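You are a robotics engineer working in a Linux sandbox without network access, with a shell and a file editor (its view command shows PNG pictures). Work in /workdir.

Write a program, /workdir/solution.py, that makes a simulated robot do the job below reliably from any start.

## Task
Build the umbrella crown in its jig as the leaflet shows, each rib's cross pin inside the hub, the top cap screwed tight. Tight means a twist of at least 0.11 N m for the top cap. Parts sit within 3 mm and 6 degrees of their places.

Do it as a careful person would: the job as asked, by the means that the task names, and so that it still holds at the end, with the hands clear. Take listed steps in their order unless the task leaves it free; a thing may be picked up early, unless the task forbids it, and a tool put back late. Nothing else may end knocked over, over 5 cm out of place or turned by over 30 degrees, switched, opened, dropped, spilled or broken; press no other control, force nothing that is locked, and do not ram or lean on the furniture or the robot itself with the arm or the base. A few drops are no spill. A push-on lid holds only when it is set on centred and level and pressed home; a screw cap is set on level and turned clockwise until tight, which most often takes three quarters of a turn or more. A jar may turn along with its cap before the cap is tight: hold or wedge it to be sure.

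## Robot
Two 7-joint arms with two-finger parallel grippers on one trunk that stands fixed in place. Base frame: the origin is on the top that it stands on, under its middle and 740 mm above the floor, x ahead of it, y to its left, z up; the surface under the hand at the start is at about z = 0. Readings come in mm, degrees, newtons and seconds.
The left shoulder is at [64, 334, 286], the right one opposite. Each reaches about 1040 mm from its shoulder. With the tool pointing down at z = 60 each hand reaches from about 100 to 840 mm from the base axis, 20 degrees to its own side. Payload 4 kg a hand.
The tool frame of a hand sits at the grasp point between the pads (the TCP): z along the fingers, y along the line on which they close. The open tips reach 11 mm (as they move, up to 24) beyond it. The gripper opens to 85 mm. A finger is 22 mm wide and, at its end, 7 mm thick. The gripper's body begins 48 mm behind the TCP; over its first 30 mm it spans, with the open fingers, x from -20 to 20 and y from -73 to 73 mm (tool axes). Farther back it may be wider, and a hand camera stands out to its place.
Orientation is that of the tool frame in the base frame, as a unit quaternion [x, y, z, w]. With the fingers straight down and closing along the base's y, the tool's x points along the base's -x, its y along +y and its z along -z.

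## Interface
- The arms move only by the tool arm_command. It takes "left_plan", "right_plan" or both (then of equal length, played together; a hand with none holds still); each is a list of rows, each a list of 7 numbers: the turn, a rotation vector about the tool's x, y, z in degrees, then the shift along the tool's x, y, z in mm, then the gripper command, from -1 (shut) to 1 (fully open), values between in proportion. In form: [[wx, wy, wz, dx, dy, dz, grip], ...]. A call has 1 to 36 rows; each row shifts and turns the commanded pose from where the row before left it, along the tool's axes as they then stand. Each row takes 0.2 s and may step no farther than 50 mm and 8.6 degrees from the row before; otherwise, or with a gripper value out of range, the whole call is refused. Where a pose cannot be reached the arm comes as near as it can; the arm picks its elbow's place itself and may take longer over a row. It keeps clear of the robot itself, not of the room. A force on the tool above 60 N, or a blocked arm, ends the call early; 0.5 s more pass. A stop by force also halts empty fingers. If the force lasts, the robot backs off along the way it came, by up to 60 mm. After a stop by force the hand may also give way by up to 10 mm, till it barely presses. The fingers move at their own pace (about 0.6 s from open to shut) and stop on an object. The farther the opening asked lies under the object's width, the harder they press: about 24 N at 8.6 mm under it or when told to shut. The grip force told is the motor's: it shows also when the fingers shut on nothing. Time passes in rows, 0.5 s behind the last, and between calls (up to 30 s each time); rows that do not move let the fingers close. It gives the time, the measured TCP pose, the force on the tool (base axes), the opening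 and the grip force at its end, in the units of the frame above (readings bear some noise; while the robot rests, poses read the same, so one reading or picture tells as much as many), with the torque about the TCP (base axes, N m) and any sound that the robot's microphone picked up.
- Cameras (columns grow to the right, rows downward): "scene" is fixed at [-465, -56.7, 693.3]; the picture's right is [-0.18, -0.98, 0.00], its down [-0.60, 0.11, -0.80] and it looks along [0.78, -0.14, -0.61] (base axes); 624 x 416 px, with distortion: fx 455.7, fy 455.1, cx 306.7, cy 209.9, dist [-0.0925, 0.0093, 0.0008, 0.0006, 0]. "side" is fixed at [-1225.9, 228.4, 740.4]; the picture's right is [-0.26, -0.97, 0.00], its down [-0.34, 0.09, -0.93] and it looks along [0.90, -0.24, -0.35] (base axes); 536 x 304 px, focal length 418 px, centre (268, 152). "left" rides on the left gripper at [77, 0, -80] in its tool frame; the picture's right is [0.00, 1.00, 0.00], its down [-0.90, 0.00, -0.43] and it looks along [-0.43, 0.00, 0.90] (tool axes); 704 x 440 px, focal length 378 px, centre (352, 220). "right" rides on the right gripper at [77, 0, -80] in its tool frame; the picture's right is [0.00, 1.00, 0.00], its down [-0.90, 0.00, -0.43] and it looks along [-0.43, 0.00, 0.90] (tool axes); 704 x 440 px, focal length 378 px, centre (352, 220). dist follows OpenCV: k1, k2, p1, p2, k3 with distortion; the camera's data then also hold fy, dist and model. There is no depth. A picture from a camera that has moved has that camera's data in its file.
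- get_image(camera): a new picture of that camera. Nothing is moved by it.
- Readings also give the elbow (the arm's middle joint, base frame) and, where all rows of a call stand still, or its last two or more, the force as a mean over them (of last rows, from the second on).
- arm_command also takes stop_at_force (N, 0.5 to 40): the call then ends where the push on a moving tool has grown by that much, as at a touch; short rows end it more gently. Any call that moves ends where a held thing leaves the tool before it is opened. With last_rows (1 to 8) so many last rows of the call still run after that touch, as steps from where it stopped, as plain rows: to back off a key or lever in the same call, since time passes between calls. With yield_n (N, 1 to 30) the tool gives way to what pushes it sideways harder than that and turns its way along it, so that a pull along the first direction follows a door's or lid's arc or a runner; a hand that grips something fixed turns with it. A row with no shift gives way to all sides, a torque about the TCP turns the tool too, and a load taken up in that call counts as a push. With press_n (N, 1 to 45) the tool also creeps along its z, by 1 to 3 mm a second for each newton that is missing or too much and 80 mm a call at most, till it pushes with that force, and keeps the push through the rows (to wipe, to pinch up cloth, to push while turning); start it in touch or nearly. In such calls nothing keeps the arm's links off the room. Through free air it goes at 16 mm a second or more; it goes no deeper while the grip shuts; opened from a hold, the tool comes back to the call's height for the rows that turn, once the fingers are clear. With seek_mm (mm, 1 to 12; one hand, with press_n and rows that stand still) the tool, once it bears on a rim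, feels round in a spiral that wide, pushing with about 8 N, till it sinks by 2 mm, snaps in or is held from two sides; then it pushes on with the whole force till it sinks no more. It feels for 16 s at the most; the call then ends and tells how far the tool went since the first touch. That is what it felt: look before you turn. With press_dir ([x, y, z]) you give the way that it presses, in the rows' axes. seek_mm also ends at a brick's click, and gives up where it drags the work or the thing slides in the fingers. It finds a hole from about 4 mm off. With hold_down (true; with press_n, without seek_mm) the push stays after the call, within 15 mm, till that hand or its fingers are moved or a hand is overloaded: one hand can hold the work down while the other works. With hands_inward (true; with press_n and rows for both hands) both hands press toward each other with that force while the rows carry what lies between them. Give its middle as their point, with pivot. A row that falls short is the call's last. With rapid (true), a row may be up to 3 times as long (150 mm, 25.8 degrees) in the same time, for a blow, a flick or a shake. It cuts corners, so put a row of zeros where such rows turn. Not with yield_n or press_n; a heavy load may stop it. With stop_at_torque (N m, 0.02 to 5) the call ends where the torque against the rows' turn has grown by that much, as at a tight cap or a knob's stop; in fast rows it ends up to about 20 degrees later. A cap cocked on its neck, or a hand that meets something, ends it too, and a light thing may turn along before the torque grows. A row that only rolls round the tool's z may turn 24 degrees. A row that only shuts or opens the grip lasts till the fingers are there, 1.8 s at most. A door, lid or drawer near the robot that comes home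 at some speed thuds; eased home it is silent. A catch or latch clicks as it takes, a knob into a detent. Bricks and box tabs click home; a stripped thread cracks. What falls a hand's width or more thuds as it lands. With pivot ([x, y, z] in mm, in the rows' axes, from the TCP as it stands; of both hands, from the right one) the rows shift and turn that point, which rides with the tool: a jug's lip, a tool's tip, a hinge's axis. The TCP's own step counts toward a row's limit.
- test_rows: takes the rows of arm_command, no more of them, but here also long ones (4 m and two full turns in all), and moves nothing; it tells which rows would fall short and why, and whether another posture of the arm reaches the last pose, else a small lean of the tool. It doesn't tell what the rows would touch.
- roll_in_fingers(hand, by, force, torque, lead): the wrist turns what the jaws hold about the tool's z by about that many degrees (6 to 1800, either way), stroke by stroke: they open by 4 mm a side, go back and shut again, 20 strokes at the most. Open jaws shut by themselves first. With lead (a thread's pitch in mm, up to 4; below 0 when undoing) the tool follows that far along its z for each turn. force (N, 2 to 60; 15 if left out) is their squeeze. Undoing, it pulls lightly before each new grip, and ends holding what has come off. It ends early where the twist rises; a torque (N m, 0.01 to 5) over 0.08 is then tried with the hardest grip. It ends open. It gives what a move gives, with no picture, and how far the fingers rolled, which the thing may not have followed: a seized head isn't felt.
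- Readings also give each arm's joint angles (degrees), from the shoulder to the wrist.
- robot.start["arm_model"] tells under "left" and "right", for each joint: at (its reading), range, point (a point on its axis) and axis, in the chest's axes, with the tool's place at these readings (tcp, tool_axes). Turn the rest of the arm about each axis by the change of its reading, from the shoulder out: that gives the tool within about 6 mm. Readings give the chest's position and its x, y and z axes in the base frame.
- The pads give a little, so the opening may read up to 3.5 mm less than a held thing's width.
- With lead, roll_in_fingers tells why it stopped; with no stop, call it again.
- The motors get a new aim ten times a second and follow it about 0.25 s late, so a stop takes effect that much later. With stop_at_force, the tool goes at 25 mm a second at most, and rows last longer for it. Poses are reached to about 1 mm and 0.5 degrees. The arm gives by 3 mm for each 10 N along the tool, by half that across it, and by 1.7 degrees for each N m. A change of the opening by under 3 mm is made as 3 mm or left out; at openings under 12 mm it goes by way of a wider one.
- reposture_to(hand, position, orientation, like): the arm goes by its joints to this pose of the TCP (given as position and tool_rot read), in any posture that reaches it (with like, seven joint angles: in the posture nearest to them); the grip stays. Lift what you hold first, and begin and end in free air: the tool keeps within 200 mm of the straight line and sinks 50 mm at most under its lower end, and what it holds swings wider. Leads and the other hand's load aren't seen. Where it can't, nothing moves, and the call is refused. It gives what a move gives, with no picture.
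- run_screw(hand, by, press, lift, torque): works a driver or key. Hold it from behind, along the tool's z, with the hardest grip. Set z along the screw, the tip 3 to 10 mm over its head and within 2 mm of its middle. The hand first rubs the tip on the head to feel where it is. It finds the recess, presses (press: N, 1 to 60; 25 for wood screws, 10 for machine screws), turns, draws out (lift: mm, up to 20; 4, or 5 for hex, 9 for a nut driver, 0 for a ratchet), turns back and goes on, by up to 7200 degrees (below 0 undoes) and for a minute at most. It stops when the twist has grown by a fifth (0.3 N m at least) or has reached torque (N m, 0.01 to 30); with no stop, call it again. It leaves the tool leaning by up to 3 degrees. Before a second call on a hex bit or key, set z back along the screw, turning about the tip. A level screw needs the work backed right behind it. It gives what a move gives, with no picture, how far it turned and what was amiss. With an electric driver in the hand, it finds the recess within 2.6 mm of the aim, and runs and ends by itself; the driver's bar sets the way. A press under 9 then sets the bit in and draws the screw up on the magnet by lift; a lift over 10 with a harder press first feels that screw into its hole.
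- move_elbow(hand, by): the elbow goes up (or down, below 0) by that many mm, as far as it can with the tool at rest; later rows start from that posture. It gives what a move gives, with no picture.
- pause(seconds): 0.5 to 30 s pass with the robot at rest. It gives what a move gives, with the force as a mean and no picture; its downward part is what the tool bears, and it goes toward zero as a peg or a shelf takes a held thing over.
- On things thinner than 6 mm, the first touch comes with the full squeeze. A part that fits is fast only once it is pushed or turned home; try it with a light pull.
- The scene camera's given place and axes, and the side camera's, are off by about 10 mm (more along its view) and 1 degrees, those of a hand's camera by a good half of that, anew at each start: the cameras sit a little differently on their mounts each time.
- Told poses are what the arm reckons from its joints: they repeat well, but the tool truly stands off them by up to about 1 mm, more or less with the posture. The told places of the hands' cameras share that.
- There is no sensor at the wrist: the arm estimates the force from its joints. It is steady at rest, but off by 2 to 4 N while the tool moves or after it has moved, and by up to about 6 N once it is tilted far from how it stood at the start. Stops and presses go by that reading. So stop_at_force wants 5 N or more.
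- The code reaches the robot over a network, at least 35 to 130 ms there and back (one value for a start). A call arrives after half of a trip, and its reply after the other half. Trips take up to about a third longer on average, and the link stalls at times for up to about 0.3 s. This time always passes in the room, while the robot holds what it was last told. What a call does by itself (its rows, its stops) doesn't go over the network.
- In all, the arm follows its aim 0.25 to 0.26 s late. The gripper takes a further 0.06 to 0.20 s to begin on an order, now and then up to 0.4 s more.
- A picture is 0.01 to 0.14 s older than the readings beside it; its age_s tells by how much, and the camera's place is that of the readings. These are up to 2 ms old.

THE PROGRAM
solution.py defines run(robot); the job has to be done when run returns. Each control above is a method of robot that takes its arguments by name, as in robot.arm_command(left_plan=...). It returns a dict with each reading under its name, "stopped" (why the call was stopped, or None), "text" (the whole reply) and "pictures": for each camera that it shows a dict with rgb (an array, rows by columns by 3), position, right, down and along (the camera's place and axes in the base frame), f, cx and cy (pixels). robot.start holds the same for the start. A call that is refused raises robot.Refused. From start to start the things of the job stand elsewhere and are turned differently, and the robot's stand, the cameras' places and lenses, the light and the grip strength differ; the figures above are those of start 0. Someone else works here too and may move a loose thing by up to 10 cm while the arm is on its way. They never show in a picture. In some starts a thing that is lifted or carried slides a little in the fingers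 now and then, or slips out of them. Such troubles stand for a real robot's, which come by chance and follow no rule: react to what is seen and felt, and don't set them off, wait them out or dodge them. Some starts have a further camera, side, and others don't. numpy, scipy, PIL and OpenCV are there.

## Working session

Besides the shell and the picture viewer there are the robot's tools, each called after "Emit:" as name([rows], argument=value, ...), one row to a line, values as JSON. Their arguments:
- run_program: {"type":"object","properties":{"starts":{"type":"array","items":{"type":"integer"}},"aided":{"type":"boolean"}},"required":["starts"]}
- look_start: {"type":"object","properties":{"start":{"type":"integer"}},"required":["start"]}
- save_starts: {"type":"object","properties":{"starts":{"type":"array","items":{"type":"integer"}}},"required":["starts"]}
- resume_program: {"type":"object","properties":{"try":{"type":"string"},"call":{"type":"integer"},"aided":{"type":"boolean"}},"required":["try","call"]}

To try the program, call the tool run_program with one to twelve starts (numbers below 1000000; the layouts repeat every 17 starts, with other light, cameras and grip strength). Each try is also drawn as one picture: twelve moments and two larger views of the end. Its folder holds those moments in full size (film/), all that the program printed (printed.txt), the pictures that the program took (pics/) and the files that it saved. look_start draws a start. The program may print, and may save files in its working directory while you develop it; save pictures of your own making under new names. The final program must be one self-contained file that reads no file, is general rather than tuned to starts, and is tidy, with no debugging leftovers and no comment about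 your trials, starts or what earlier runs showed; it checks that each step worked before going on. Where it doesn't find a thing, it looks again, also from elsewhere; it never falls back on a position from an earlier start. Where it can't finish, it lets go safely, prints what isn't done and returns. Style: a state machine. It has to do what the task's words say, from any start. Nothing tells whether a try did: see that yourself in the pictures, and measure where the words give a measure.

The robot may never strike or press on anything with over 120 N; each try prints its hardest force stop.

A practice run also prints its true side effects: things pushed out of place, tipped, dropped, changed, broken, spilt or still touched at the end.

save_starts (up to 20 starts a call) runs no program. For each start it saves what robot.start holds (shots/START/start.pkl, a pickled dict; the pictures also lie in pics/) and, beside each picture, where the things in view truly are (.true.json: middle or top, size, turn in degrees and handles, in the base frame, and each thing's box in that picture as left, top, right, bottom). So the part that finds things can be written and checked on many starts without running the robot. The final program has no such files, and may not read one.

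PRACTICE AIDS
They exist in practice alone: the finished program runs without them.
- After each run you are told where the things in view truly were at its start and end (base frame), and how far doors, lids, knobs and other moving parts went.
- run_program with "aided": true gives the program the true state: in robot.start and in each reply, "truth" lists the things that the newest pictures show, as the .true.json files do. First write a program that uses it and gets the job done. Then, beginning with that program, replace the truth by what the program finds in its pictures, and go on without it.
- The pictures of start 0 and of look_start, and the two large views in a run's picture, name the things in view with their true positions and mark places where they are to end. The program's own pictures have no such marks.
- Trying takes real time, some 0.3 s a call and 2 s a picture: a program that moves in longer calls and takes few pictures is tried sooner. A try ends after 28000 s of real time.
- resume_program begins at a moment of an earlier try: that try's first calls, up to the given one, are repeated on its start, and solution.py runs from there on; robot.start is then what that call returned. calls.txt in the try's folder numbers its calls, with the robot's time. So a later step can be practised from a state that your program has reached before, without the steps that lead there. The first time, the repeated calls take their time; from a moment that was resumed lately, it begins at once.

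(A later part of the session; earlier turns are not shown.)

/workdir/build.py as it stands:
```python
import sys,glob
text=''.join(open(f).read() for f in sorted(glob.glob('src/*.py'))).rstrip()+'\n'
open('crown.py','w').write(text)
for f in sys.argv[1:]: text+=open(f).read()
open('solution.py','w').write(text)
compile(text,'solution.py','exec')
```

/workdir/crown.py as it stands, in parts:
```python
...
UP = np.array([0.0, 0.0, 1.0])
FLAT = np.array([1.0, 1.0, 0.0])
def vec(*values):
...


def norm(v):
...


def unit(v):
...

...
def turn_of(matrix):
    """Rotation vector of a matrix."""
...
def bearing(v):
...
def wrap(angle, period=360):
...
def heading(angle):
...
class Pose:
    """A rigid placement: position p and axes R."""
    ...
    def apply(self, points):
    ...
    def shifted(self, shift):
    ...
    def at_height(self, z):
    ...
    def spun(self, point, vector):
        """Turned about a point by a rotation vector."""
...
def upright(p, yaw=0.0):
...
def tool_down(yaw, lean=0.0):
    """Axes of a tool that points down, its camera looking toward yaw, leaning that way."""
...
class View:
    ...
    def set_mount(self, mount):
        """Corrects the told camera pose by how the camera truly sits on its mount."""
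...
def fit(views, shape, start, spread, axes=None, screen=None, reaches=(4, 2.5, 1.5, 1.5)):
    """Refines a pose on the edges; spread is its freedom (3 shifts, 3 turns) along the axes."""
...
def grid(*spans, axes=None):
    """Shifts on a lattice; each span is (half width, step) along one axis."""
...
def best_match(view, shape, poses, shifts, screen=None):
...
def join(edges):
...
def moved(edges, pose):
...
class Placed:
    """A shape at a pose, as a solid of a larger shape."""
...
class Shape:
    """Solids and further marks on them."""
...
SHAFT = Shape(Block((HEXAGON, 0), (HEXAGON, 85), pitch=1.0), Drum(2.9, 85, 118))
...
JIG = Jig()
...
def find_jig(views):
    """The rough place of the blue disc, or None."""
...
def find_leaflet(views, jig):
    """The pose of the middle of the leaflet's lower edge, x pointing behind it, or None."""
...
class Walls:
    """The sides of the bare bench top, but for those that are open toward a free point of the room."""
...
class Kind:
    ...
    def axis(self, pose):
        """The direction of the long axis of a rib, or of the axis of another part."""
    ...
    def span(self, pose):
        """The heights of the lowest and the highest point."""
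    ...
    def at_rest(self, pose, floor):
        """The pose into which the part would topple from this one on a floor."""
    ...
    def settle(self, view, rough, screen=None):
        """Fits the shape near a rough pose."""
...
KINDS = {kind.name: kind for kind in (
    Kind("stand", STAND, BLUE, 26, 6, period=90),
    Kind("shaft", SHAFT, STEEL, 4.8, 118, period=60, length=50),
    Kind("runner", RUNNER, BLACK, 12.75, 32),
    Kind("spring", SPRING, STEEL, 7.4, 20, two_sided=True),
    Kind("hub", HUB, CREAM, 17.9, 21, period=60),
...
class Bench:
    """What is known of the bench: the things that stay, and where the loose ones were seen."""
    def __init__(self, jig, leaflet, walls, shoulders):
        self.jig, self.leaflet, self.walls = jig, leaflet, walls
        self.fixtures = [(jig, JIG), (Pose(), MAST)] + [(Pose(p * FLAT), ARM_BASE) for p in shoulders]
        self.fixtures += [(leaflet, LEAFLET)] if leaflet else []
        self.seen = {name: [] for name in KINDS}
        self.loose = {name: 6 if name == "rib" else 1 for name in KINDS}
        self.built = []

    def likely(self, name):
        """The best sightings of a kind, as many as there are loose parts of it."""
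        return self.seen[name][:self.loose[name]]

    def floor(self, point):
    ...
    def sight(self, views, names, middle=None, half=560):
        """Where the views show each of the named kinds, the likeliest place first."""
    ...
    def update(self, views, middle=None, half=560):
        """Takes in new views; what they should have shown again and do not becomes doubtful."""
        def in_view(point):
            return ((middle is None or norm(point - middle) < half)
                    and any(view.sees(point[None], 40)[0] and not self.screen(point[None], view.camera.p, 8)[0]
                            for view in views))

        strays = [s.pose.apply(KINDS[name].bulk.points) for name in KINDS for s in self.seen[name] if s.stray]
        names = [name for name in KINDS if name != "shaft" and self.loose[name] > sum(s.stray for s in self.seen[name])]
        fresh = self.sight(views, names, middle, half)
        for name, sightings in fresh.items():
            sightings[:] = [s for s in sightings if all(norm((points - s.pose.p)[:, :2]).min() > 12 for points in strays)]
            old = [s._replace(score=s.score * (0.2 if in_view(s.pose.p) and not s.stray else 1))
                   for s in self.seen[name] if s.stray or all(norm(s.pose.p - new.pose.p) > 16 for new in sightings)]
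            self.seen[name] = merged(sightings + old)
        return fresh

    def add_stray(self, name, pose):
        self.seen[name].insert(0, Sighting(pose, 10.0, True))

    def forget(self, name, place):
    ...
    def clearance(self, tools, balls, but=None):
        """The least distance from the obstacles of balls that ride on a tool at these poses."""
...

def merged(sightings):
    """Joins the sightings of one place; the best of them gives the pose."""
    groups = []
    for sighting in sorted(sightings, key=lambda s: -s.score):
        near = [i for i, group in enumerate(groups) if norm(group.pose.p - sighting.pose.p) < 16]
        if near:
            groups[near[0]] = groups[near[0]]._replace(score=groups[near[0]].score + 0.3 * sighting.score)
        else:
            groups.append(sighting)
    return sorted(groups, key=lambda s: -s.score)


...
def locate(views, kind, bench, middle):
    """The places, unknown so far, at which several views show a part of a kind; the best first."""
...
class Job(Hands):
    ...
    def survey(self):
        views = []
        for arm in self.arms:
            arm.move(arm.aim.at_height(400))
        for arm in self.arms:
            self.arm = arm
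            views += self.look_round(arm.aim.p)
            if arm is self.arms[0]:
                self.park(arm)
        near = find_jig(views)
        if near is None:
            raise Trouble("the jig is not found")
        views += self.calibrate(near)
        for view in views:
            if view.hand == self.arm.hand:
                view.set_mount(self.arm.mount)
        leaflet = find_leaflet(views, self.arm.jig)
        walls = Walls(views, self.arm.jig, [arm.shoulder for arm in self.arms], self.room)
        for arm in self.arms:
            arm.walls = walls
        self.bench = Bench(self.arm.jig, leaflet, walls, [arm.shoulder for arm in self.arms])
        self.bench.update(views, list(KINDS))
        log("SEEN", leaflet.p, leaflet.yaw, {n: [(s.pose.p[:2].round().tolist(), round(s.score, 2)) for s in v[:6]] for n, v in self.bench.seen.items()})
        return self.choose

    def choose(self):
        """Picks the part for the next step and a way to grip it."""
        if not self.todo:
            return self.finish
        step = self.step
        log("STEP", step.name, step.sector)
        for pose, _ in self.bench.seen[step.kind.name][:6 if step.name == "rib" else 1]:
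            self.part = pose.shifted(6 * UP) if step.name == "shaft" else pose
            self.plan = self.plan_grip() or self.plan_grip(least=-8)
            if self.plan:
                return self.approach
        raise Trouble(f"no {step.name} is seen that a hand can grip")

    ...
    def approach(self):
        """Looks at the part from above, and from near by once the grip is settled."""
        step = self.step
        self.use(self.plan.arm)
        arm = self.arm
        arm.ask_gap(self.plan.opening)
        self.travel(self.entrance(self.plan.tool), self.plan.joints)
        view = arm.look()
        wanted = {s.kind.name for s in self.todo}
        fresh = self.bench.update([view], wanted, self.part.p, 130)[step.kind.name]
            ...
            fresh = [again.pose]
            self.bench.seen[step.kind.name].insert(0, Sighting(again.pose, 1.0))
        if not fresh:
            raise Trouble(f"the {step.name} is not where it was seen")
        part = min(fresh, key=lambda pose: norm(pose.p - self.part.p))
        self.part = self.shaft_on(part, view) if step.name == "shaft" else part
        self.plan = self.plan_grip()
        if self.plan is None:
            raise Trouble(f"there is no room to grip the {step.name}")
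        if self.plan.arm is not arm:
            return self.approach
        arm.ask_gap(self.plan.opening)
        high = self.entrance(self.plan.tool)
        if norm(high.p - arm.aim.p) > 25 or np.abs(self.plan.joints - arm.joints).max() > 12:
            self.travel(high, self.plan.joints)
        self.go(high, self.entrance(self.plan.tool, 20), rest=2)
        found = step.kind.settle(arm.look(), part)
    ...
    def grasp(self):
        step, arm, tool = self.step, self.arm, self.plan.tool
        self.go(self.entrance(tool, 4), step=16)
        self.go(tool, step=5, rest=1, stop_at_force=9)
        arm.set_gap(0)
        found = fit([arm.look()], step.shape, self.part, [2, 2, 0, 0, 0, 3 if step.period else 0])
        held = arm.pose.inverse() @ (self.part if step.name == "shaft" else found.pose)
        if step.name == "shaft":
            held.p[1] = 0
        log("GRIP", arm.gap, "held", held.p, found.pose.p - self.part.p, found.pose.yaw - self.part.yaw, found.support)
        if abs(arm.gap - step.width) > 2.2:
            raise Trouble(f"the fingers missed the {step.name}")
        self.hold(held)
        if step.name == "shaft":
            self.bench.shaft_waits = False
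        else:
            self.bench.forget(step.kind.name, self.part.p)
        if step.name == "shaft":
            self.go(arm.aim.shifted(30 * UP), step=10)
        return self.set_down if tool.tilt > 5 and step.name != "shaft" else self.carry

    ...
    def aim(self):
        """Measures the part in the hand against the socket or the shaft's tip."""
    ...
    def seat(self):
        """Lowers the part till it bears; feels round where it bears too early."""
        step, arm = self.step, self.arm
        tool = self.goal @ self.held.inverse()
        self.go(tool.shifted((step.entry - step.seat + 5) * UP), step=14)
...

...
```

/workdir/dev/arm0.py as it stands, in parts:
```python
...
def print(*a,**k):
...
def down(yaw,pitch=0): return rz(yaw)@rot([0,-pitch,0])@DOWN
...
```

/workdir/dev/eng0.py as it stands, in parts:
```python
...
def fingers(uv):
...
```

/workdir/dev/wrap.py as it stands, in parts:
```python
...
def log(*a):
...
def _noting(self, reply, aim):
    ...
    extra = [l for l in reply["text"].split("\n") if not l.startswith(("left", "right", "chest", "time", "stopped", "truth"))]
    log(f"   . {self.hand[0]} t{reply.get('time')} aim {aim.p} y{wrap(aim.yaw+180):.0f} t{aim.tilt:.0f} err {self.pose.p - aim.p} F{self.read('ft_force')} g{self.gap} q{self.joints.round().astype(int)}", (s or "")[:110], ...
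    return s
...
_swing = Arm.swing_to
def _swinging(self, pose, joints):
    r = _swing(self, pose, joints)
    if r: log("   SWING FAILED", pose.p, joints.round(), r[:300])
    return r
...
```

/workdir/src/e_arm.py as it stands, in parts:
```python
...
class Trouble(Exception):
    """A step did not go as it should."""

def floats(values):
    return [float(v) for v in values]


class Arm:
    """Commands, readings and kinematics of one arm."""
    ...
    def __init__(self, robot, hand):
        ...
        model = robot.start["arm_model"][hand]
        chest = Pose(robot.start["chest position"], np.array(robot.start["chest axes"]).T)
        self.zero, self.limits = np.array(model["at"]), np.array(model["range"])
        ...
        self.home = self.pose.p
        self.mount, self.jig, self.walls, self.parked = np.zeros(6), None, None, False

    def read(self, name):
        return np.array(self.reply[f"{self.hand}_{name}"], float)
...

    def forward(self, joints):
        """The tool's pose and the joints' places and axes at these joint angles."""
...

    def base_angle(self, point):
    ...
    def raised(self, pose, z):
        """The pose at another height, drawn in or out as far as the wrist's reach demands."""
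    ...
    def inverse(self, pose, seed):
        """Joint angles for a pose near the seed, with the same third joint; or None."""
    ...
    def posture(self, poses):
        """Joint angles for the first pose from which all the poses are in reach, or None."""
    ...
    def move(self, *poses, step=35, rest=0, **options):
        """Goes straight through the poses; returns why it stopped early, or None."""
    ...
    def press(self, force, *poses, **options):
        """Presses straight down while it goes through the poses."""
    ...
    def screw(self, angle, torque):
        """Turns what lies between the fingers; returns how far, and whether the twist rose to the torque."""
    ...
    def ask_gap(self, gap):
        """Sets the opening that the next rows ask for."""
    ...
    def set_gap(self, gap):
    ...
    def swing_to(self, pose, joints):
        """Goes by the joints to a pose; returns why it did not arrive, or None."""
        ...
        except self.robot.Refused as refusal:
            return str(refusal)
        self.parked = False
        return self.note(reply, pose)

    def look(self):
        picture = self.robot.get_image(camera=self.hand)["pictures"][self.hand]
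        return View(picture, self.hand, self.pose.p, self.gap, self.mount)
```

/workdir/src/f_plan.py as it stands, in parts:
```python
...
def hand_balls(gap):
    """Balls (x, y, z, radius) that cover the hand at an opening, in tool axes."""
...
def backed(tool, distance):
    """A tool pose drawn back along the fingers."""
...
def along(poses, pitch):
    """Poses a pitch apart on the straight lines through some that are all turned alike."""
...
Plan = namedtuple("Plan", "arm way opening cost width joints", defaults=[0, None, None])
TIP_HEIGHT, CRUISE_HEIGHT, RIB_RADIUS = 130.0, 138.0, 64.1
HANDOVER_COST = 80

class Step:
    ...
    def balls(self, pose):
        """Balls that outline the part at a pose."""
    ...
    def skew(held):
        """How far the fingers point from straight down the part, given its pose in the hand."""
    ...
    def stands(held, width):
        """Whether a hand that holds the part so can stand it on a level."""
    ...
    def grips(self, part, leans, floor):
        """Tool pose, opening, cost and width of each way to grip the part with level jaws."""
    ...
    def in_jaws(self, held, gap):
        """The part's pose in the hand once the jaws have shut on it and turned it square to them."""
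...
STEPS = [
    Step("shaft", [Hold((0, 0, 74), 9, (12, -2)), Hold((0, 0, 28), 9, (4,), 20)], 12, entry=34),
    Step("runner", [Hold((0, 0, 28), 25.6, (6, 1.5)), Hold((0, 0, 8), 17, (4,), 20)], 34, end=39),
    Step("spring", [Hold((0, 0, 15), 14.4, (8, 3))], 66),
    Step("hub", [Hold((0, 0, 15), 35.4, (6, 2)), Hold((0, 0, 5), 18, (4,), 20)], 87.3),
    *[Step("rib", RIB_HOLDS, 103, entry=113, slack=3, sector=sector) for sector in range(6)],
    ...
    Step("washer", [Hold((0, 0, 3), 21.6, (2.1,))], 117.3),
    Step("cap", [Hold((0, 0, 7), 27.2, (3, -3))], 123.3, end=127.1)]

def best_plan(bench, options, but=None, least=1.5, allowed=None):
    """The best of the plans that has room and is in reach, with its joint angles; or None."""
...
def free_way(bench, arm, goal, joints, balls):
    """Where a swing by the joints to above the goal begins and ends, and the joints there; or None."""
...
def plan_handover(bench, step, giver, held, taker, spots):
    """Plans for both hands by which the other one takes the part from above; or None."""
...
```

```bash
cd /workdir && sed -i 's/Hold((0, 0, 74), 9, (12, -2))/Hold((0, 0, 80), 9, (18, 4))/; s/Hold((0, 0, 7), 27.2, (3, -3))/Hold((0, 0, 10), 27.2, (6, 1))/' src/f_plan.py && cat > src/g_move.py <<'E'
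# ---------------------------------------------------------------- both arms over the bench


class Hands:
    """Moves one arm at a time over the bench and keeps the other out of its way."""

    def __init__(self, robot):
        self.arms = [Arm(robot, "right"), Arm(robot, "left")]
        self.arm, self.bench = self.arms[0], None

    @property
    def other(self):
        return self.arms[self.arm is self.arms[0]]

    def go(self, *poses, **options):
        self.insist(self.arm.move(*poses, **options))

    def insist(self, why):
        if why:
            raise Trouble(f"the {self.arm.hand} arm stopped: {why}")
        if self.arm.has_lost_load():
            raise Trouble(f"the {self.arm.hand} hand has lost its part")

    def travel(self, goal, joints=None, detour=True):
        """Takes the hand up, over the things on the bench, and down to the goal."""
        arm = self.arm
        joints = arm.posture([goal]) if joints is None else joints
        if joints is None:
            raise Trouble("a place is out of reach")
        way = free_way(self.bench, arm, goal, joints, np.vstack([hand_balls(round(arm.gap)), arm.load]))
        try:
            if way is None:
                raise NoWay("there is no free way for the hand")
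            first, last, nearby = way
            if norm(first.p - arm.aim.p) > 1:
                self.go(first, step=45)
            self.insist(arm.swing_to(last, nearby))
        except NoWay as refusal:
            log("NOWAY", refusal)
            if not (detour and self.bench):
                raise
            place = self.bench.jig.p + 300 * UP
            self.travel(Pose(place, tool_down(bearing(arm.shoulder - place))), detour=False)
            return self.travel(goal, joints, detour=False)
        self.go(goal, rest=2 if norm(goal.p - last.p) > 1 else 1)

    def park(self, arm):
        """Folds an arm up over its own base."""
        if not arm.parked:
            self.arm = arm
            joints = vec(arm.base_angle(arm.home), -2, 0, 22, 0, 113, np.clip(arm.joints[6], -90, 90))
            self.travel(arm.forward(joints)[0], joints)
            arm.parked = True

    def use(self, arm):
        """Gives the bench to one arm."""
        self.park(self.arms[arm is self.arms[0]])
        self.arm = arm
        if arm.jig is None:
            self.calibrate(self.bench.jig)

    def look_round(self, place):
        """Four views from a place high over the bench."""
        arm, views = self.arm, []
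        inward = bearing(arm.shoulder - place)
        for angle in vec(135, 45, -45, -135) * np.copysign(1, arm.joints[6]):
            self.travel(Pose(place, tool_down(inward + angle)))
            views.append(arm.look())
        return views

    def look_at(self, place):
        """Up to four views of a place on the bench, from as near as there is room."""
        def reach(arm):
            return norm((place - arm.shoulder)[:2]) - 330 * (arm is self.arm) * (norm((place - arm.shoulder)[:2]) < 680)

        self.use(min(self.arms, key=reach))
        arm, views = self.arm, []
        arm.ask_gap(85)
        inward, toward = bearing(arm.shoulder - place), unit((self.bench.jig.p - place) * FLAT)
        for yaw in inward + vec(135, 45, -45, -135) * np.copysign(1, arm.joints[6]):
            options = [Plan(arm, [arm.raised(Pose(place + 30 * heading(yaw) + aside * toward, tool_down(yaw)), z)], 85,
                            z / 4 + aside / 3) for z, aside in product((210, 260, 310, 360), (0, 50, 100, 150))]
            plan = best_plan(self.bench, options, least=15)
            if plan:
                self.travel(plan.way[0], plan.joints)
                views.append(arm.look())
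        return views

    def calibrate(self, near):
        """Learns how the camera sits and where this arm finds the jig; returns the views."""
        arm, views = self.arm, []
        inward, place = bearing(arm.shoulder - near.p), near.p + 185 * UP
        side = np.copysign(1, arm.joints[6])
        arm.ask_gap(85)
        self.travel(Pose(place + (0 if self.bench else 200) * UP, tool_down(inward + 90 * side)))
        self.go(Pose(place, arm.aim.R), rest=2)
        views.append(arm.look())
        self.travel(Pose(place, tool_down(inward - 90 * side)))
        views.append(arm.look())
        for shift in (-45, 45):
            self.go(Pose(place + arm.aim.R @ vec(20, shift, 0), arm.aim.R), rest=2)
            views.append(arm.look())
        mount, jig = calibrate(views, near)
        log("CAL", arm.hand, mount, jig.pose.p, jig.pose.yaw, jig.support)
        if jig.support < 0.55:
            raise Trouble("the jig is not seen clearly")
        turns = round((near.yaw - jig.pose.yaw) / 60) if self.bench else 0
        arm.mount, arm.jig = mount, jig.pose @ upright([0, 0, 0], 60 * turns)
        return views


E
cat > src/h_job.py <<'E'
# ---------------------------------------------------------------- the job

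LEANS = [0, 12, -12, 24, -24, 36, -36, 44, -48]
TIGHT_TWIST, LEAST_THREAD, MOST_THREAD = 0.22, 900, 2600
MOST_TROUBLES = 10


class Job(Hands):
    """The state machine: each state is a method that returns the next one, or None at the end."""

    def __init__(self, robot):
        super().__init__(robot)
        self.room = np.array(robot.start["pictures"]["scene"]["position"])
        self.todo, self.troubles, self.views = list(STEPS), 0, []
        self.sighting = self.plan = self.goal = self.held = None
        self.exact = self.missing = False
        self.lookouts, self.visited, self.failed, self.turned = None, [], [], 0

    @property
    def step(self):
        return self.todo[0]

    def hold(self, held):
        """Notes the part's pose in the hand; None if the hand is empty."""
        self.held = held
        self.arm.load = NO_LOAD if held is None else self.step.balls(held)
        self.arm.load_gap = 0 if held is None else self.arm.gap

    # -------- finding

    def survey(self):
        """Finds the jig, the leaflet, the walls and the parts, from above."""
        for arm in self.arms:
            arm.move(arm.aim.at_height(400))
        if self.views:
            self.views += self.look_round(self.arm.aim.p + 90 * heading(self.troubles * 120))
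        else:
            for self.arm in self.arms:
                self.views += self.look_round(self.arm.aim.p)
                self.park(self.arms[0])
        near = find_jig(self.views)
        if near is None:
            raise Trouble("the jig is not found")
        self.views += self.calibrate(near)
        for view in self.views:
            if view.hand == self.arm.hand:
                view.set_mount(self.arm.mount)
        leaflet, shoulders = find_leaflet(self.views, self.arm.jig), [arm.shoulder for arm in self.arms]
        if leaflet is None and self.troubles < 2:
            raise Trouble("the leaflet is not found")
        self.bench = Bench(self.arm.jig, leaflet, Walls(self.views, self.arm.jig, shoulders, self.room), shoulders)
        self.bench.update(self.views)
        for arm in self.arms:
            arm.walls = self.bench.walls
        self.views, self.troubles = [], 0
        log("SEEN", leaflet.p, leaflet.yaw, {n: [(s.pose.p[:2].round().tolist(), round(s.score, 2)) for s in v[:6 if n == "rib" else 2]] for n, v in self.bench.seen.items()})
        return self.choose

    def choose(self):
        """Picks the part for the next step and a way to grip it."""
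        if not self.todo:
            return self.finish
        log("STEP", self.step.name, self.step.sector)
        if not self.missing:
            for least, self.sighting in product((1.5, -8), self.bench.likely(self.step.name)):
                self.plan = self.plan_grip(self.sighting.pose, least)
                if self.plan:
                    return self.approach
        return self.search

    def search(self):
        """Looks for the part from the next lookout, the nearest to where it was last first."""
        step, bench = self.step, self.bench
        if self.lookouts is None:
            self.lookouts = bench.lookouts(bench.jig.p, [arm.shoulder for arm in self.arms])
        if not self.lookouts:
            print(f"No {step.name} is found that a hand can grip.")
            return self.give_up
        place = self.lookouts.pop(0)
        views = self.look_at(place)
        self.visited.append(place)
        if self.missing and step.name != "cap" and norm(place - bench.jig.p) < 60 and self.is_seated(views):
            bench.loose[step.name] -= 1
            return self.advance
        if step.name == "shaft" and bench.shaft_waits:
            bench.update(views, place, 250)
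            return self.choose
        finds = locate(views, step.kind, bench, place) if len(views) > 1 else []
        log("SEARCH", place, [(f.pose.p.round(1).tolist(), round(f.pose.tilt), round(f.support, 2), round(f.agreement, 2)) for f in finds])
        for find in finds:
            middle = find.pose.apply(step.kind.middle) * FLAT
            if find.support + find.agreement > 0.9 and min(norm(middle - p) for p in self.visited) > 70:
                self.lookouts.insert(0, middle)
                break
            if find.support + find.agreement > 1.0 and find.agreement > 0.56:
                bench.add_stray(step.name, find.pose)
                self.missing = False
                return self.choose
        return self.search

    def miss(self, place):
        """Notes that the part is to be looked for, beginning at a place."""
        self.missing, self.visited = True, []
        self.lookouts = self.bench.lookouts(place * FLAT, [arm.shoulder for arm in self.arms])

    def is_seated(self, views):
        """Whether the views show the part in its place in the crown."""
        step, jig = self.step, self.arm.jig
        goals = step.goals(jig)[:1]
        screen = Shape(*[Placed(shape, jig @ self.bench.jig.inverse() @ pose) for pose, shape in self.bench.built[:1]], Placed(JIG, jig))
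        found = fit(views, step.kind.shape, goals[0], [1.5, 1.5, 0, 0, 0, 2 if step.kind.period else 0], screen=screen.hides)
        log("CHECK", step.name, found.pose.p - goals[0].p, found.pose.yaw - goals[0].yaw, found.support, found.count)
        return found.support > 0.4 and norm(found.pose.p - goals[0].p) < 2.2

    # -------- taking a part

    def plan_grip(self, part, least=1.5):
        """The best way for a hand to come to the part and to take it away again; or None."""
        step, bench = self.step, self.bench
        low, high = step.kind.span(part)
        off_axis = norm((part.apply(step.kind.middle) - bench.jig.p)[:2])
        threaded = off_axis < 8 and low > 8 and part.tilt < 20
        guided = threaded or (step.name == "shaft" and part.tilt < 20) or low > 95
        clear = max(high + 90, 160 if off_axis < 190 else 0)

        def lifts(plan):
            out = plan.way[0].p - plan.way[1].p
            return guided or bench.clearance(along([Pose(9 * unit(out)), Pose(out)], 5), step.balls(part), part.p) > 0

        for leans in [[0]] if threaded else [[0], LEANS] if part.tilt < 3 else [LEANS]:
            options = []
            for tool, opening, cost, width in step.grips(part, leans, bench.floor(part.p)):
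                cost += 20 * sum(norm(tool.p - bad.p) < 5 and abs(tool.R[:, 1] @ bad.R[:, 1]) > 0.9 for bad in self.failed)
                way = [backed(tool, (clear + 24 - tool.p[2]) / max(0.85, -tool.R[2, 2])), tool]
                options += [Plan(arm, way, opening, cost + 12 * (arm is not self.arm), width) for arm in self.arms]
            plan = best_plan(bench, options, part.p, least, lifts)
            if plan:
                log("PLAN", plan.arm.hand, plan.way[1].p, round(wrap(plan.way[1].yaw + 180)), round(plan.way[1].tilt), plan.opening, round(plan.cost), plan.joints.round())
                return plan
        return None

    def refind(self, view):
        """The pose of the chosen part in a view from above; it may have been moved."""
        step, bench, old = self.step, self.bench, self.sighting
        fresh = bench.update([view], old.pose.p, 130).get(step.name, [])
        log("REFIND", [(s.pose.p.round(1).tolist(), round(s.pose.yaw, 1), round(s.score, 2)) for s in fresh])
        fresh = [s for s in fresh if s.score > 0.12]
        if fresh and not old.stray:
            return min(fresh, key=lambda s: norm(s.pose.p - old.pose.p))
        return old._replace(pose=self.confirm(view, old.pose, 8)) if old.pose.tilt < 1 else old

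    def confirm(self, view, part, limit):
        """The exact pose of an upright part, if a view shows it within a limit of where it should be."""
        kind, foot = (KINDS["stand"], Pose(6 * UP)) if self.bench.shaft_waits else (self.step.kind, Pose())
        base = part @ foot.inverse()
        found = kind.settle(view, base)
        spin = wrap(found.pose.yaw - base.yaw, min(kind.period, 30 if self.bench.shaft_waits else 360)) if kind.period else 0
        log("NEAR", found.pose.p - base.p, spin, found.support)
        if found.support < 0.38 or norm(found.pose.p - base.p) > limit:
            self.bench.forget(self.step.name, part.p)
            if self.sighting.stray:
                self.miss(part.p)
            raise Trouble(f"the {self.step.name} is not where it was seen")
        return upright(found.pose.p, base.yaw + spin) @ foot

    def approach(self):
        """Looks at the part from above, and from near by once the grip is settled."""
        step, bench = self.step, self.bench
        if self.plan.cost > HANDOVER_COST - 15:
            for arm in self.arms:
                if arm.jig is None:
                    self.use(arm)
        self.use(self.plan.arm)
        arm = self.arm
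        arm.ask_gap(self.plan.opening)
        self.travel(self.plan.way[0], self.plan.joints)
        self.sighting = self.refind(arm.look())
        part = self.sighting.pose
        self.plan = self.plan_grip(part) or self.plan_grip(part, -3)
        if self.plan is None:
            raise Trouble(f"there is no room to grip the {step.name}")
        if self.plan.arm is not arm:
            return self.approach
        high, tool = self.plan.way
        arm.ask_gap(self.plan.opening)
        if norm(high.p - arm.aim.p) > 25 or np.abs(self.plan.joints - arm.joints).max() > 12:
            self.travel(high, self.plan.joints)
        self.go(high, backed(tool, max(0, step.kind.span(part)[1] + 24 - tool.p[2]) + 20), rest=2)
        self.exact = part.tilt < 1 and (step.name != "shaft" or bench.shaft_waits)
        if self.exact:
            change = self.confirm(arm.look(), part, 4) @ part.inverse()
            self.sighting = self.sighting._replace(pose=change @ part)
            self.plan = self.plan._replace(way=[change @ high, change @ tool])
        return self.grasp

    def grasp(self):
        """Shuts the fingers on the part and lifts it clear."""
        step, arm, bench, part = self.step, self.arm, self.bench, self.sighting.pose
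        high, tool = self.plan.way
        self.failed.append(tool)
        self.go(backed(tool, max(0, step.kind.span(part)[1] + 24 - tool.p[2]) + 5), step=16)
        arm.move(tool, step=5, rest=1, stop_at_force=9)
        if norm(arm.pose.p - tool.p) < 5:
            arm.set_gap(0)
        log("GRIP", arm.gap, arm.pose.p - tool.p)
        if not -1.4 < arm.gap - self.plan.width < (2.8 if step.kind.length else 1.4):
            arm.set_gap(self.plan.opening)
            self.go(high, step=15)
            bench.forget(step.name, part.p)
            self.miss(part.p)
            raise Trouble(f"the fingers missed the {step.name}")
        self.failed.pop()
        held = step.in_jaws(arm.pose.inverse() @ part, arm.gap)
        self.exact &= step.skew(held) < 5 or step.name == "shaft"
        if self.exact and step.name != "shaft":
            found = fit([arm.look()], step.kind.shape, arm.pose @ held, [2, 2, 0, 0, 0, 3 if step.kind.period else 0])
            log("HELD", held.p, (arm.pose.inverse() @ found.pose).p - held.p, found.support)
            held = arm.pose.inverse() @ found.pose
        self.hold(held)
        bench.take(step.name, part.p)
        if self.turned and norm((part.p - bench.jig.p)[:2]) < 3 and part.p[2] > 120:
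            self.goal = step.goals(arm.jig)[0]
            return self.tighten
        self.turned = 0
        if step.name == "shaft" and part.tilt < 20:
            self.go(arm.aim.shifted(30 * UP), step=10)
        elif tool.tilt > 3:
            self.go(high, step=25)
        return self.route

    def route(self):
        """Decides where the part goes from this grip: into the crown, onto the bench or into the other hand."""
        step, arm = self.step, self.arm
        if self.exact or (step.name == "shaft" and step.skew(self.held) < 40):
            self.plan = self.plan_seat()
            if self.plan:
                return self.carry
        if step.name != "shaft" and step.stands(self.held, round(arm.gap)):
            self.plan = self.plan_spot(Pose())
            if self.plan:
                return self.set_down
        if self.other.jig is not None and not self.other.load_gap:
            self.plan = plan_handover(self.bench, step, arm, self.held, self.other, self.spots())
            if self.plan:
                return self.hand_over
        return self.lay_aside

    # -------- moving a part to a better grip

    def spots(self):
        """Bare places on the bench, the handiest first."""
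        arm, bench = self.arm, self.bench
        spots = [p for p in bench.bare() if 165 < norm(p - bench.jig.p) < 420 and 270 < norm((p - arm.shoulder)[:2]) < 620]
        return sorted(spots, key=lambda p: norm((p - arm.pose.p)[:2]) + norm(p - bench.jig.p))[:60]

    def plan_spot(self, lie):
        """A way to put the part on a bare spot, lying so; or None."""
        arm = self.arm
        for spot in self.spots():
            tools = [upright(spot, yaw) @ lie @ self.held.inverse() for yaw in range(0, 360, 30)]
            options = [Plan(arm, [tool.shifted(90 * UP), tool], round(arm.gap) + 16) for tool in tools]
            plan = best_plan(self.bench, options, least=4,
                             allowed=lambda plan: self.bench.clearance(plan.way[1:], arm.load) > 20)
            if plan:
                log("SPOT", spot, plan.way[1].p, round(plan.way[1].tilt), plan.joints.round())
                return plan
        return None

    def lay_aside(self):
        """Plans to put the part down on the open bench, on the side on which it lay."""
        kind = self.step.kind
        pose = kind.at_rest(self.arm.pose @ self.held, 0)
        self.plan = self.plan_spot(pose.shifted(-pose.apply(kind.middle) * FLAT))
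        if self.plan is None:
            raise Trouble(f"there is no place to put the {self.step.name} down")
        return self.set_down

    def set_down(self):
        """Puts the part on the bench, to be gripped afresh."""
        step, arm = self.step, self.arm
        high, tool = self.plan.way
        self.travel(high, self.plan.joints)
        self.go(tool.shifted(12 * UP), step=20)
        arm.move(tool.shifted(-8 * UP), step=4, stop_at_force=6)
        self.insist(None)
        pose = tool @ self.held
        self.let_go(self.plan.opening)
        self.bench.loose[step.name] += 1
        if pose.tilt < 1 and pose.R[2, 2] > 0 and step.name != "shaft":
            self.bench.add_stray(step.name, pose)
        else:
            self.miss(pose.apply(step.kind.middle))
        self.go(high, step=15)
        return self.choose

    def let_go(self, opening):
        self.hold(None)
        self.arm.set_gap(opening)

    def hand_over(self):
        """Passes the part to the other hand, which takes it as from above."""
        step, giver, taker = self.step, self.arm, self.other
        giving, taking = self.plan
        log("HANDOVER", giving.way[0].p, giving.joints.round(), taking.way[1].p, taking.joints.round())
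        self.travel(giving.way[0], giving.joints)
        try:
            self.arm = taker
            taker.ask_gap(taking.opening)
            self.travel(taking.way[0], taking.joints)
            self.go(taking.way[1], step=5, rest=2, stop_at_force=10)
            part = giver.pose @ self.held
            taker.look()
            taker.set_gap(0)
            log("TAKEN", taker.gap, taker.read("ft_force"))
            if not -1.6 < taker.gap - taking.width < (2.8 if step.kind.length else 1.6):
                raise Trouble(f"the other hand missed the {step.name}")
        except Trouble:
            taker.set_gap(taking.opening)
            if norm(taker.pose.p - taking.way[1].p) < 70:
                taker.move(taking.way[0], step=15)
            self.park(taker)
            raise
        finally:
            self.arm = giver
        self.let_go(giving.opening)
        self.arm = taker
        self.hold(step.in_jaws(taker.pose.inverse() @ part, taker.gap))
        self.exact = False
        giver.move(giving.way[1], step=12)
        self.use(taker)
        return self.route

    # -------- building

    def plan_seat(self):
        """A way from the jig's edge over the crown and down to the part's place; or None."""
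        step, arm = self.step, self.arm
        out = bearing((arm.pose @ self.held).p - arm.jig.p)
        options = []
        for goal, (aside, radius) in product(step.goals(arm.jig), [(0, 165), (40, 165), (-40, 165), (80, 165), (-80, 165), (0, 1)]):
            edge = Pose(arm.jig.p + radius * heading(out + aside) + CRUISE_HEIGHT * UP, goal.R)
            way = [pose @ self.held.inverse() for pose in (edge, goal.at_height(CRUISE_HEIGHT), goal.at_height(step.end))]
            options.append(Plan(arm, way, round(arm.gap) + 11, abs(aside) / 10 + 30 / radius))
        return best_plan(self.bench, options, least=-3,
                         allowed=lambda plan: self.bench.clearance(plan.way[:1], np.vstack([hand_balls(plan.opening), arm.load])) > 10)

    def carry(self):
        """Takes the part to the jig's edge and looks how it sits in the fingers."""
        step, arm = self.step, self.arm
        self.goal = (self.plan.way[2] @ self.held).at_height(step.seat)
        log("PLACE", self.plan.way[2].p, round(wrap(self.plan.way[2].yaw + 180)), self.plan.joints.round(), round(self.plan.cost))
        self.travel(self.plan.way[0], self.plan.joints)
        held, slid = in_hand(arm.look(), step.kind.shape, arm.pose, self.held, self.exact)
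        self.hold(held)
        if slid:
            self.exact = False
        return self.route if slid and step.name != "shaft" else self.seat

    def seat(self):
        """Lowers the part till it bears; feels round where it bears too early."""
        step, arm = self.step, self.arm
        tool = self.goal.at_height(step.end) @ self.held.inverse()
        above = tool.shifted((CRUISE_HEIGHT - step.end) * UP)
        self.go(above, rest=1)
        self.go(tool.shifted((step.entry + 4 - step.end) * UP), step=14)
        spins = [5, -5] + list(range(-10, -56, -5)) if step.name == "shaft" else [5, -5, 0] if step.name == "hub" else []
        remedies = [("seek", 2), *[("spin", a) for a in spins[:2]], ("seek", 4), *[("spin", a) for a in spins[2:]], None]
        for remedy in remedies:
            why = arm.move(arm.aim.at_height(tool.p[2] - 4 * (step.name != "runner")), step=5, stop_at_force=8)
            log("SEAT", step.name, (arm.pose @ self.held).p - self.goal.p, why)
            self.insist(why if why and "force" not in why else None)
            if remedy and arm.pose.p[2] - tool.p[2] >= step.slack:
                self.feel(*remedy)
            if arm.pose.p[2] - tool.p[2] < step.slack:
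                return self.tighten if step.name == "cap" else self.release
        self.go(arm.aim.at_height(above.p[2]), step=12)
        self.exact = False
        raise Trouble(f"the {step.name} does not go into its place")

    def feel(self, remedy, amount):
        """Presses the part down while it feels round in a spiral, or turns about its axis."""
        arm = self.arm
        if remedy == "seek":
            arm.press(9, seek_mm=amount)
        else:
            part = arm.aim @ self.held
            arm.press(6, arm.aim.spun(part.p, wrap(self.goal.yaw + amount - part.yaw, 120) * UP))
        log("FEEL", remedy, amount, (arm.pose @ self.held).p - self.goal.p, arm.reply["stopped"])
        self.insist(None)

    def tighten(self):
        """Screws the cap down, stroke by stroke, till the twist rises twice in a row."""
        arm, rises = self.arm, 0
        grip = arm.aim
        self.hold(None)
        self.bench.loose["cap"] += 1
        self.miss(self.goal.p)
        while rises < 2:
            if self.turned > MOST_THREAD:
                self.turned = 1
                raise Trouble("the cap turns without getting tight")
            rolled, tight = arm.screw(200 if self.turned else 100, TIGHT_TWIST)
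            self.turned, rises = self.turned + max(rolled, 1), (rises + 1) * tight
            log("ROLL", rolled, tight, self.turned, arm.pose.p)
            self.wind_back(Pose([*grip.p[:2], self.step.seat + 22], arm.aim.R))
        return self.release if self.turned > LEAST_THREAD else self.unscrew

    def wind_back(self, tool):
        """Turns the open hand back round the cap, for a full stroke with the elbow in its place."""
        arm = self.arm
        arm.set_gap(42)
        tool = Pose(tool.p, tool_down(tool.yaw + 180))
        options = [Plan(arm, [tool.spun(tool.p, yaw * UP)], 42) for yaw in range(0, 360, 20)]
        options = [(plan.way[0], arm.posture(plan.way)) for plan in options]
        tool, joints = min([o for o in options if o[1] is not None], key=lambda o: abs(o[1][6] + 100) + 3 * abs(o[1][2]))
        self.insist(arm.swing_to(tool, joints))
        self.go(tool, rest=1)

    def unscrew(self):
        """Takes off a cap that jammed before it was down."""
        arm = self.arm
        arm.screw(-self.turned - 360, 0.6)
        self.turned = 0
        raise Trouble("the cap jammed on its thread")

    def release(self):
        """Lets go of the part, and looks whether it sits in its place."""
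        step, arm = self.step, self.arm
        self.let_go(min(arm.gap + 11, 42 if step.name == "cap" else 85))
        self.go(arm.aim.at_height(TIP_HEIGHT + 45), step=25, rest=2)
        if step.name == "cap":
            self.bench.loose["cap"] = 0
        if self.is_seated([arm.look()]):
            return self.advance
        self.bench.loose[step.name] += 1
        self.miss(self.bench.jig.p)
        raise Trouble(f"the {step.name} is not seen in its place")

    def advance(self):
        step = self.todo.pop(0)
        self.bench.built.append((step.goals(self.bench.jig)[0], step.kind.bulk))
        self.troubles, self.missing, self.lookouts, self.visited, self.failed = 0, False, None, [], []
        return self.choose

    # -------- when something goes wrong, and at the end

    def recover(self):
        """Finds out what the hand still holds, and goes on from there."""
        arm = self.arm
        self.troubles += 1
        if self.troubles > MOST_TROUBLES:
            return self.give_up
        if self.bench is None:
            return self.survey
        arm.move(rest=2)
        if arm.has_lost_load():
            self.bench.loose[self.step.name] += 1
            self.miss((arm.pose @ self.held).apply(self.step.kind.middle))
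            self.let_go(self.arm.load_gap + 12)
        if self.held is not None:
            return self.route if self.troubles % 3 else self.lay_aside
        if arm.aim.p[2] < 160 and arm.aim.tilt > 3:
            arm.move(backed(arm.aim, 50), step=15)
        return self.choose

    def give_up(self):
        """Puts down what the hand holds and says what is left to do."""
        print("Not done:", ", ".join(step.name for step in self.todo))
        self.todo, self.troubles = self.todo[:self.held is not None], 0
        return None

    def finish(self):
        """Takes the hand clear of the crown."""
        self.arm.move(self.arm.raised(self.arm.aim, 260), rest=2)
        self.arm.look()
        print("The crown is built.")
        return None


def run(robot):
    job = Job(robot)
    state = job.survey
    while state:
        log("STATE", state, job)
        try:
            state = state()
        except Trouble as trouble:
            log("TROUBLE", trouble)
            state = job.recover
E
python3 - <<'E'
p='/workdir/src/e_arm.py'; s=open(p).read()
s=s.replace('''def floats(values):''','''class NoWay(Trouble):
    """The arm cannot go the way that was asked for."""


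NO_LOAD = np.zeros((0, 4))


def floats(values):''')
s=s.replace('''self.walls, self.parked = np.zeros(6), None, None, False
''','''self.walls, self.parked = np.zeros(6), None, None, False
        self.load, self.load_gap = NO_LOAD, 0
''')
s=s.replace('''    def forward(self''','''    def has_lost_load(self):
        return self.gap < 0.55 * self.load_gap - 0.1

    def forward(self''')
s=s.replace('''            return str(refusal)
''','''            raise NoWay(str(refusal)) from refusal
''')
open(p,'w').write(s)
p='/workdir/src/d_find.py'; s=open(p).read()
s=s.replace('''        self.built = []

    def likely''','''        self.built, self.rest, self.shaft_waits = [], [], True

    def likely''')
s=s.replace("return self.seen[name][:self.loose[name]]","return [s for s in self.seen[name] if s.score > 0.04][:self.loose[name]]")
s=s.replace('''        fresh = self.sight(views, names, middle, half)
''','''        fresh = self.sight(views, names, middle, half)
        if self.shaft_waits:
            fresh["shaft"] = [s._replace(pose=shaft_in(s.pose, views[-1])) for s in fresh["stand"]]
''')
s=s.replace('''    def add_stray(self''','''    def take(self, name, place):
        """Notes that a hand has taken a part."""
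        if name == "rib" and place[2] > 8 and not self.floor(place):
            self.rest += [place] + [s.pose.p for s in self.likely(name) if not s.stray]
        self.forget(name, place)
        self.loose[name] -= 1
        self.seen[name], self.shaft_waits = self.likely(name), False

    def bare(self):
        """Places on the open bench, away from all things and from the ribs' rest."""
        rest = np.array(self.rest + [s.pose.p for s in self.likely("rib")] + [self.jig.p]) * FLAT
        return [p for p in self.walls.bare[(self.walls.bare[:, :2] // 10 % 3 == 0).all(1)]
                if norm(rest - p).min() > 95 and self.clearance([Pose(p)], np.array([[0, 0, 45, 45.0]])) >= 0]

    def lookouts(self, first, shoulders):
        """Places from which the whole bench in reach is seen, beginning at one."""
        places = [first]
        for p in sorted([self.jig.p, *self.walls.bare], key=lambda p: norm(p - first) * (p is not self.jig.p or norm(p - first) > 230)):
            if norm(np.array(places) - p).min() > (60 if p is self.jig.p else 200) and norm((shoulders - p)[:, :2]).min() < 700:
                places.append(p)
        return places

    def add_stray(self''')
s=s.replace('''def merged(sightings):''','''def shaft_in(stand, view):
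    """The shaft's pose in its stand: its flats lie along one pair of the stand's sides."""
    return best_match(view, SHAFT, [stand @ upright([0, 0, 6], yaw) for yaw in (0, 30)], np.zeros((1, 3)))


def in_hand(view, shape, tool, held, exact):
    """The pose of a part in the hand as a view shows it, and whether it has slid there."""
    expected, axes = tool @ held, tool.R
    near = fit([view], shape, expected, [1.5, 1.5, 0, 0, 1 if shape is SHAFT else 0, 0], axes)
    pad = tool.apply(12 * UP)
    poses = [expected.spun(pad, angle * axes[:, 1]) for angle in range(-16, 17, 2)]
    start = best_match(view, shape, poses, grid((7, 0.7), (0, 1), (10, 1), axes=axes))
    far = fit([view], shape, start, [2, 1.5, 2, 0, 4, 0], axes)
    slid = abs((near.pose.p - expected.p) @ axes[:, 0]) > 1.6 or far.support > near.support + 0.2
    log("INHAND", *[((tool.inverse() @ f.pose).p - held.p, round(turn_of(axes.T @ f.pose.R @ held.R.T)[1], 1), round(f.support, 2)) for f in (near, far)], slid)
    return tool.inverse() @ (far if slid or not exact else near).pose, slid


def merged(sightings):''')
open(p,'w').write(s)
p='/workdir/dev/wrap.py'; s=open(p).read()
s=s.replace('''    r = _swing(self, pose, joints)
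''','''    try: r = _swing(self, pose, joints)
    except NoWay as e:
        log("   SWING REFUSED", self.joints.round(), pose.p, joints.round(), str(e)[:300]); raise
''')
open(p,'w').write(s)
E
python3 build.py dev/wrap.py && python3 -m pyflakes crown.py 2>&1 | grep -v "'log'" | head
```

```text
python3.13: No module named pyflakes
```

```bash
cd /workdir && ls && wc -l src/*.py && cat src/a_head.py
```

```text
an1.py
build.py
cam.py
crown.py
dev
fitjig.py
lay.py
lg.sh
loc.py
meas.py
mkres.py
mont.py
ortho.py
pics
runs
shots
solution.py
src
src_old3
start0
t1.py
tools.py
v
   117 src/a_head.py
   244 src/b_view.py
   264 src/c_shapes.py
   466 src/d_find.py
   207 src/e_arm.py
   203 src/f_plan.py
   111 src/g_move.py
   489 src/h_job.py
  2101 total
"""Builds the umbrella crown in its jig with either hand, guided by the hand cameras.

Order of the leaflet: shaft, runner, spring, hub, six ribs, lock plate, washer, top cap.
Lengths are in mm, angles in degrees, poses in the base frame unless said otherwise.
"""
from collections import namedtuple
from copy import copy
from functools import cached_property, lru_cache
from itertools import product

import cv2
import numpy as np
from scipy.ndimage import gaussian_filter1d, map_coordinates, maximum_filter, median_filter, uniform_filter
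from scipy.spatial import ConvexHull
from scipy.spatial.transform import Rotation

# ---------------------------------------------------------------- geometry

UP = np.array([0.0, 0.0, 1.0])
FLAT = np.array([1.0, 1.0, 0.0])


def vec(*values):
    return np.array(values, float)


def norm(v):
    return np.linalg.norm(v, axis=-1)


def unit(v):
    return v / (norm(v)[..., None] + 1e-12)


def turn(vector):
    """Matrix of a rotation vector."""
    return cv2.Rodrigues(np.radians(np.asarray(vector, float)))[0]


def turn_z(angle):
    return turn([0, 0, angle])


def turn_of(matrix):
    """Rotation vector of a matrix."""
    return np.degrees(Rotation.from_matrix(matrix).as_rotvec())


def bearing(v):
    return float(np.degrees(np.arctan2(v[1], v[0])))


def angle_between(a, b):
    return float(np.degrees(np.arccos(np.clip(unit(a) @ unit(b), -1, 1))))


def angle_about(axis, a, b):
    """The turn about a unit axis that brings a nearest to b."""
    return float(np.degrees(np.arctan2(axis @ np.cross(a, b), a @ b - (a @ axis) * (b @ axis))))


def wrap(angle, period=360):
    return (angle + period / 2) % period - period / 2


def heading(angle):
    return vec(np.cos(np.radians(angle)), np.sin(np.radians(angle)), 0)


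class Pose:
    """A rigid placement: position p and axes R."""

    def __init__(self, p=(0, 0, 0), R=None):
        self.p = np.array(p, float)
        self.R = np.eye(3) if R is None else np.array(R, float)

    def __matmul__(self, other):
        return Pose(self.apply(other.p), self.R @ other.R)

    def apply(self, points):
        return np.asarray(points, float) @ self.R.T + self.p

    def local(self, points):
        return (np.asarray(points, float) - self.p) @ self.R

    def inverse(self):
        return Pose(-self.R.T @ self.p, self.R.T)

    def shifted(self, shift):
        return Pose(self.p + shift, self.R)

    def at_height(self, z):
        return Pose([self.p[0], self.p[1], z], self.R)

    @property
    def yaw(self):
        return bearing(self.R[:, 0])

    @property
    def tilt(self):
        """How far the z axis is from plumb, whether it points up or down."""
        return 90 - abs(90 - angle_between(self.R[:, 2], UP))

    def spun(self, point, vector):
        """Turned about a point by a rotation vector."""
        return Pose(point, turn(vector)) @ self.shifted(-np.asarray(point))


def upright(p, yaw=0.0):
    return Pose(p, turn_z(yaw))


def tool_down(yaw, lean=0.0):
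    """Axes of a tool that points down, its camera looking toward yaw, leaning that way."""
    return turn_z(yaw) @ turn([0, -lean, 0]) @ np.diag([-1.0, 1.0, -1.0])
```

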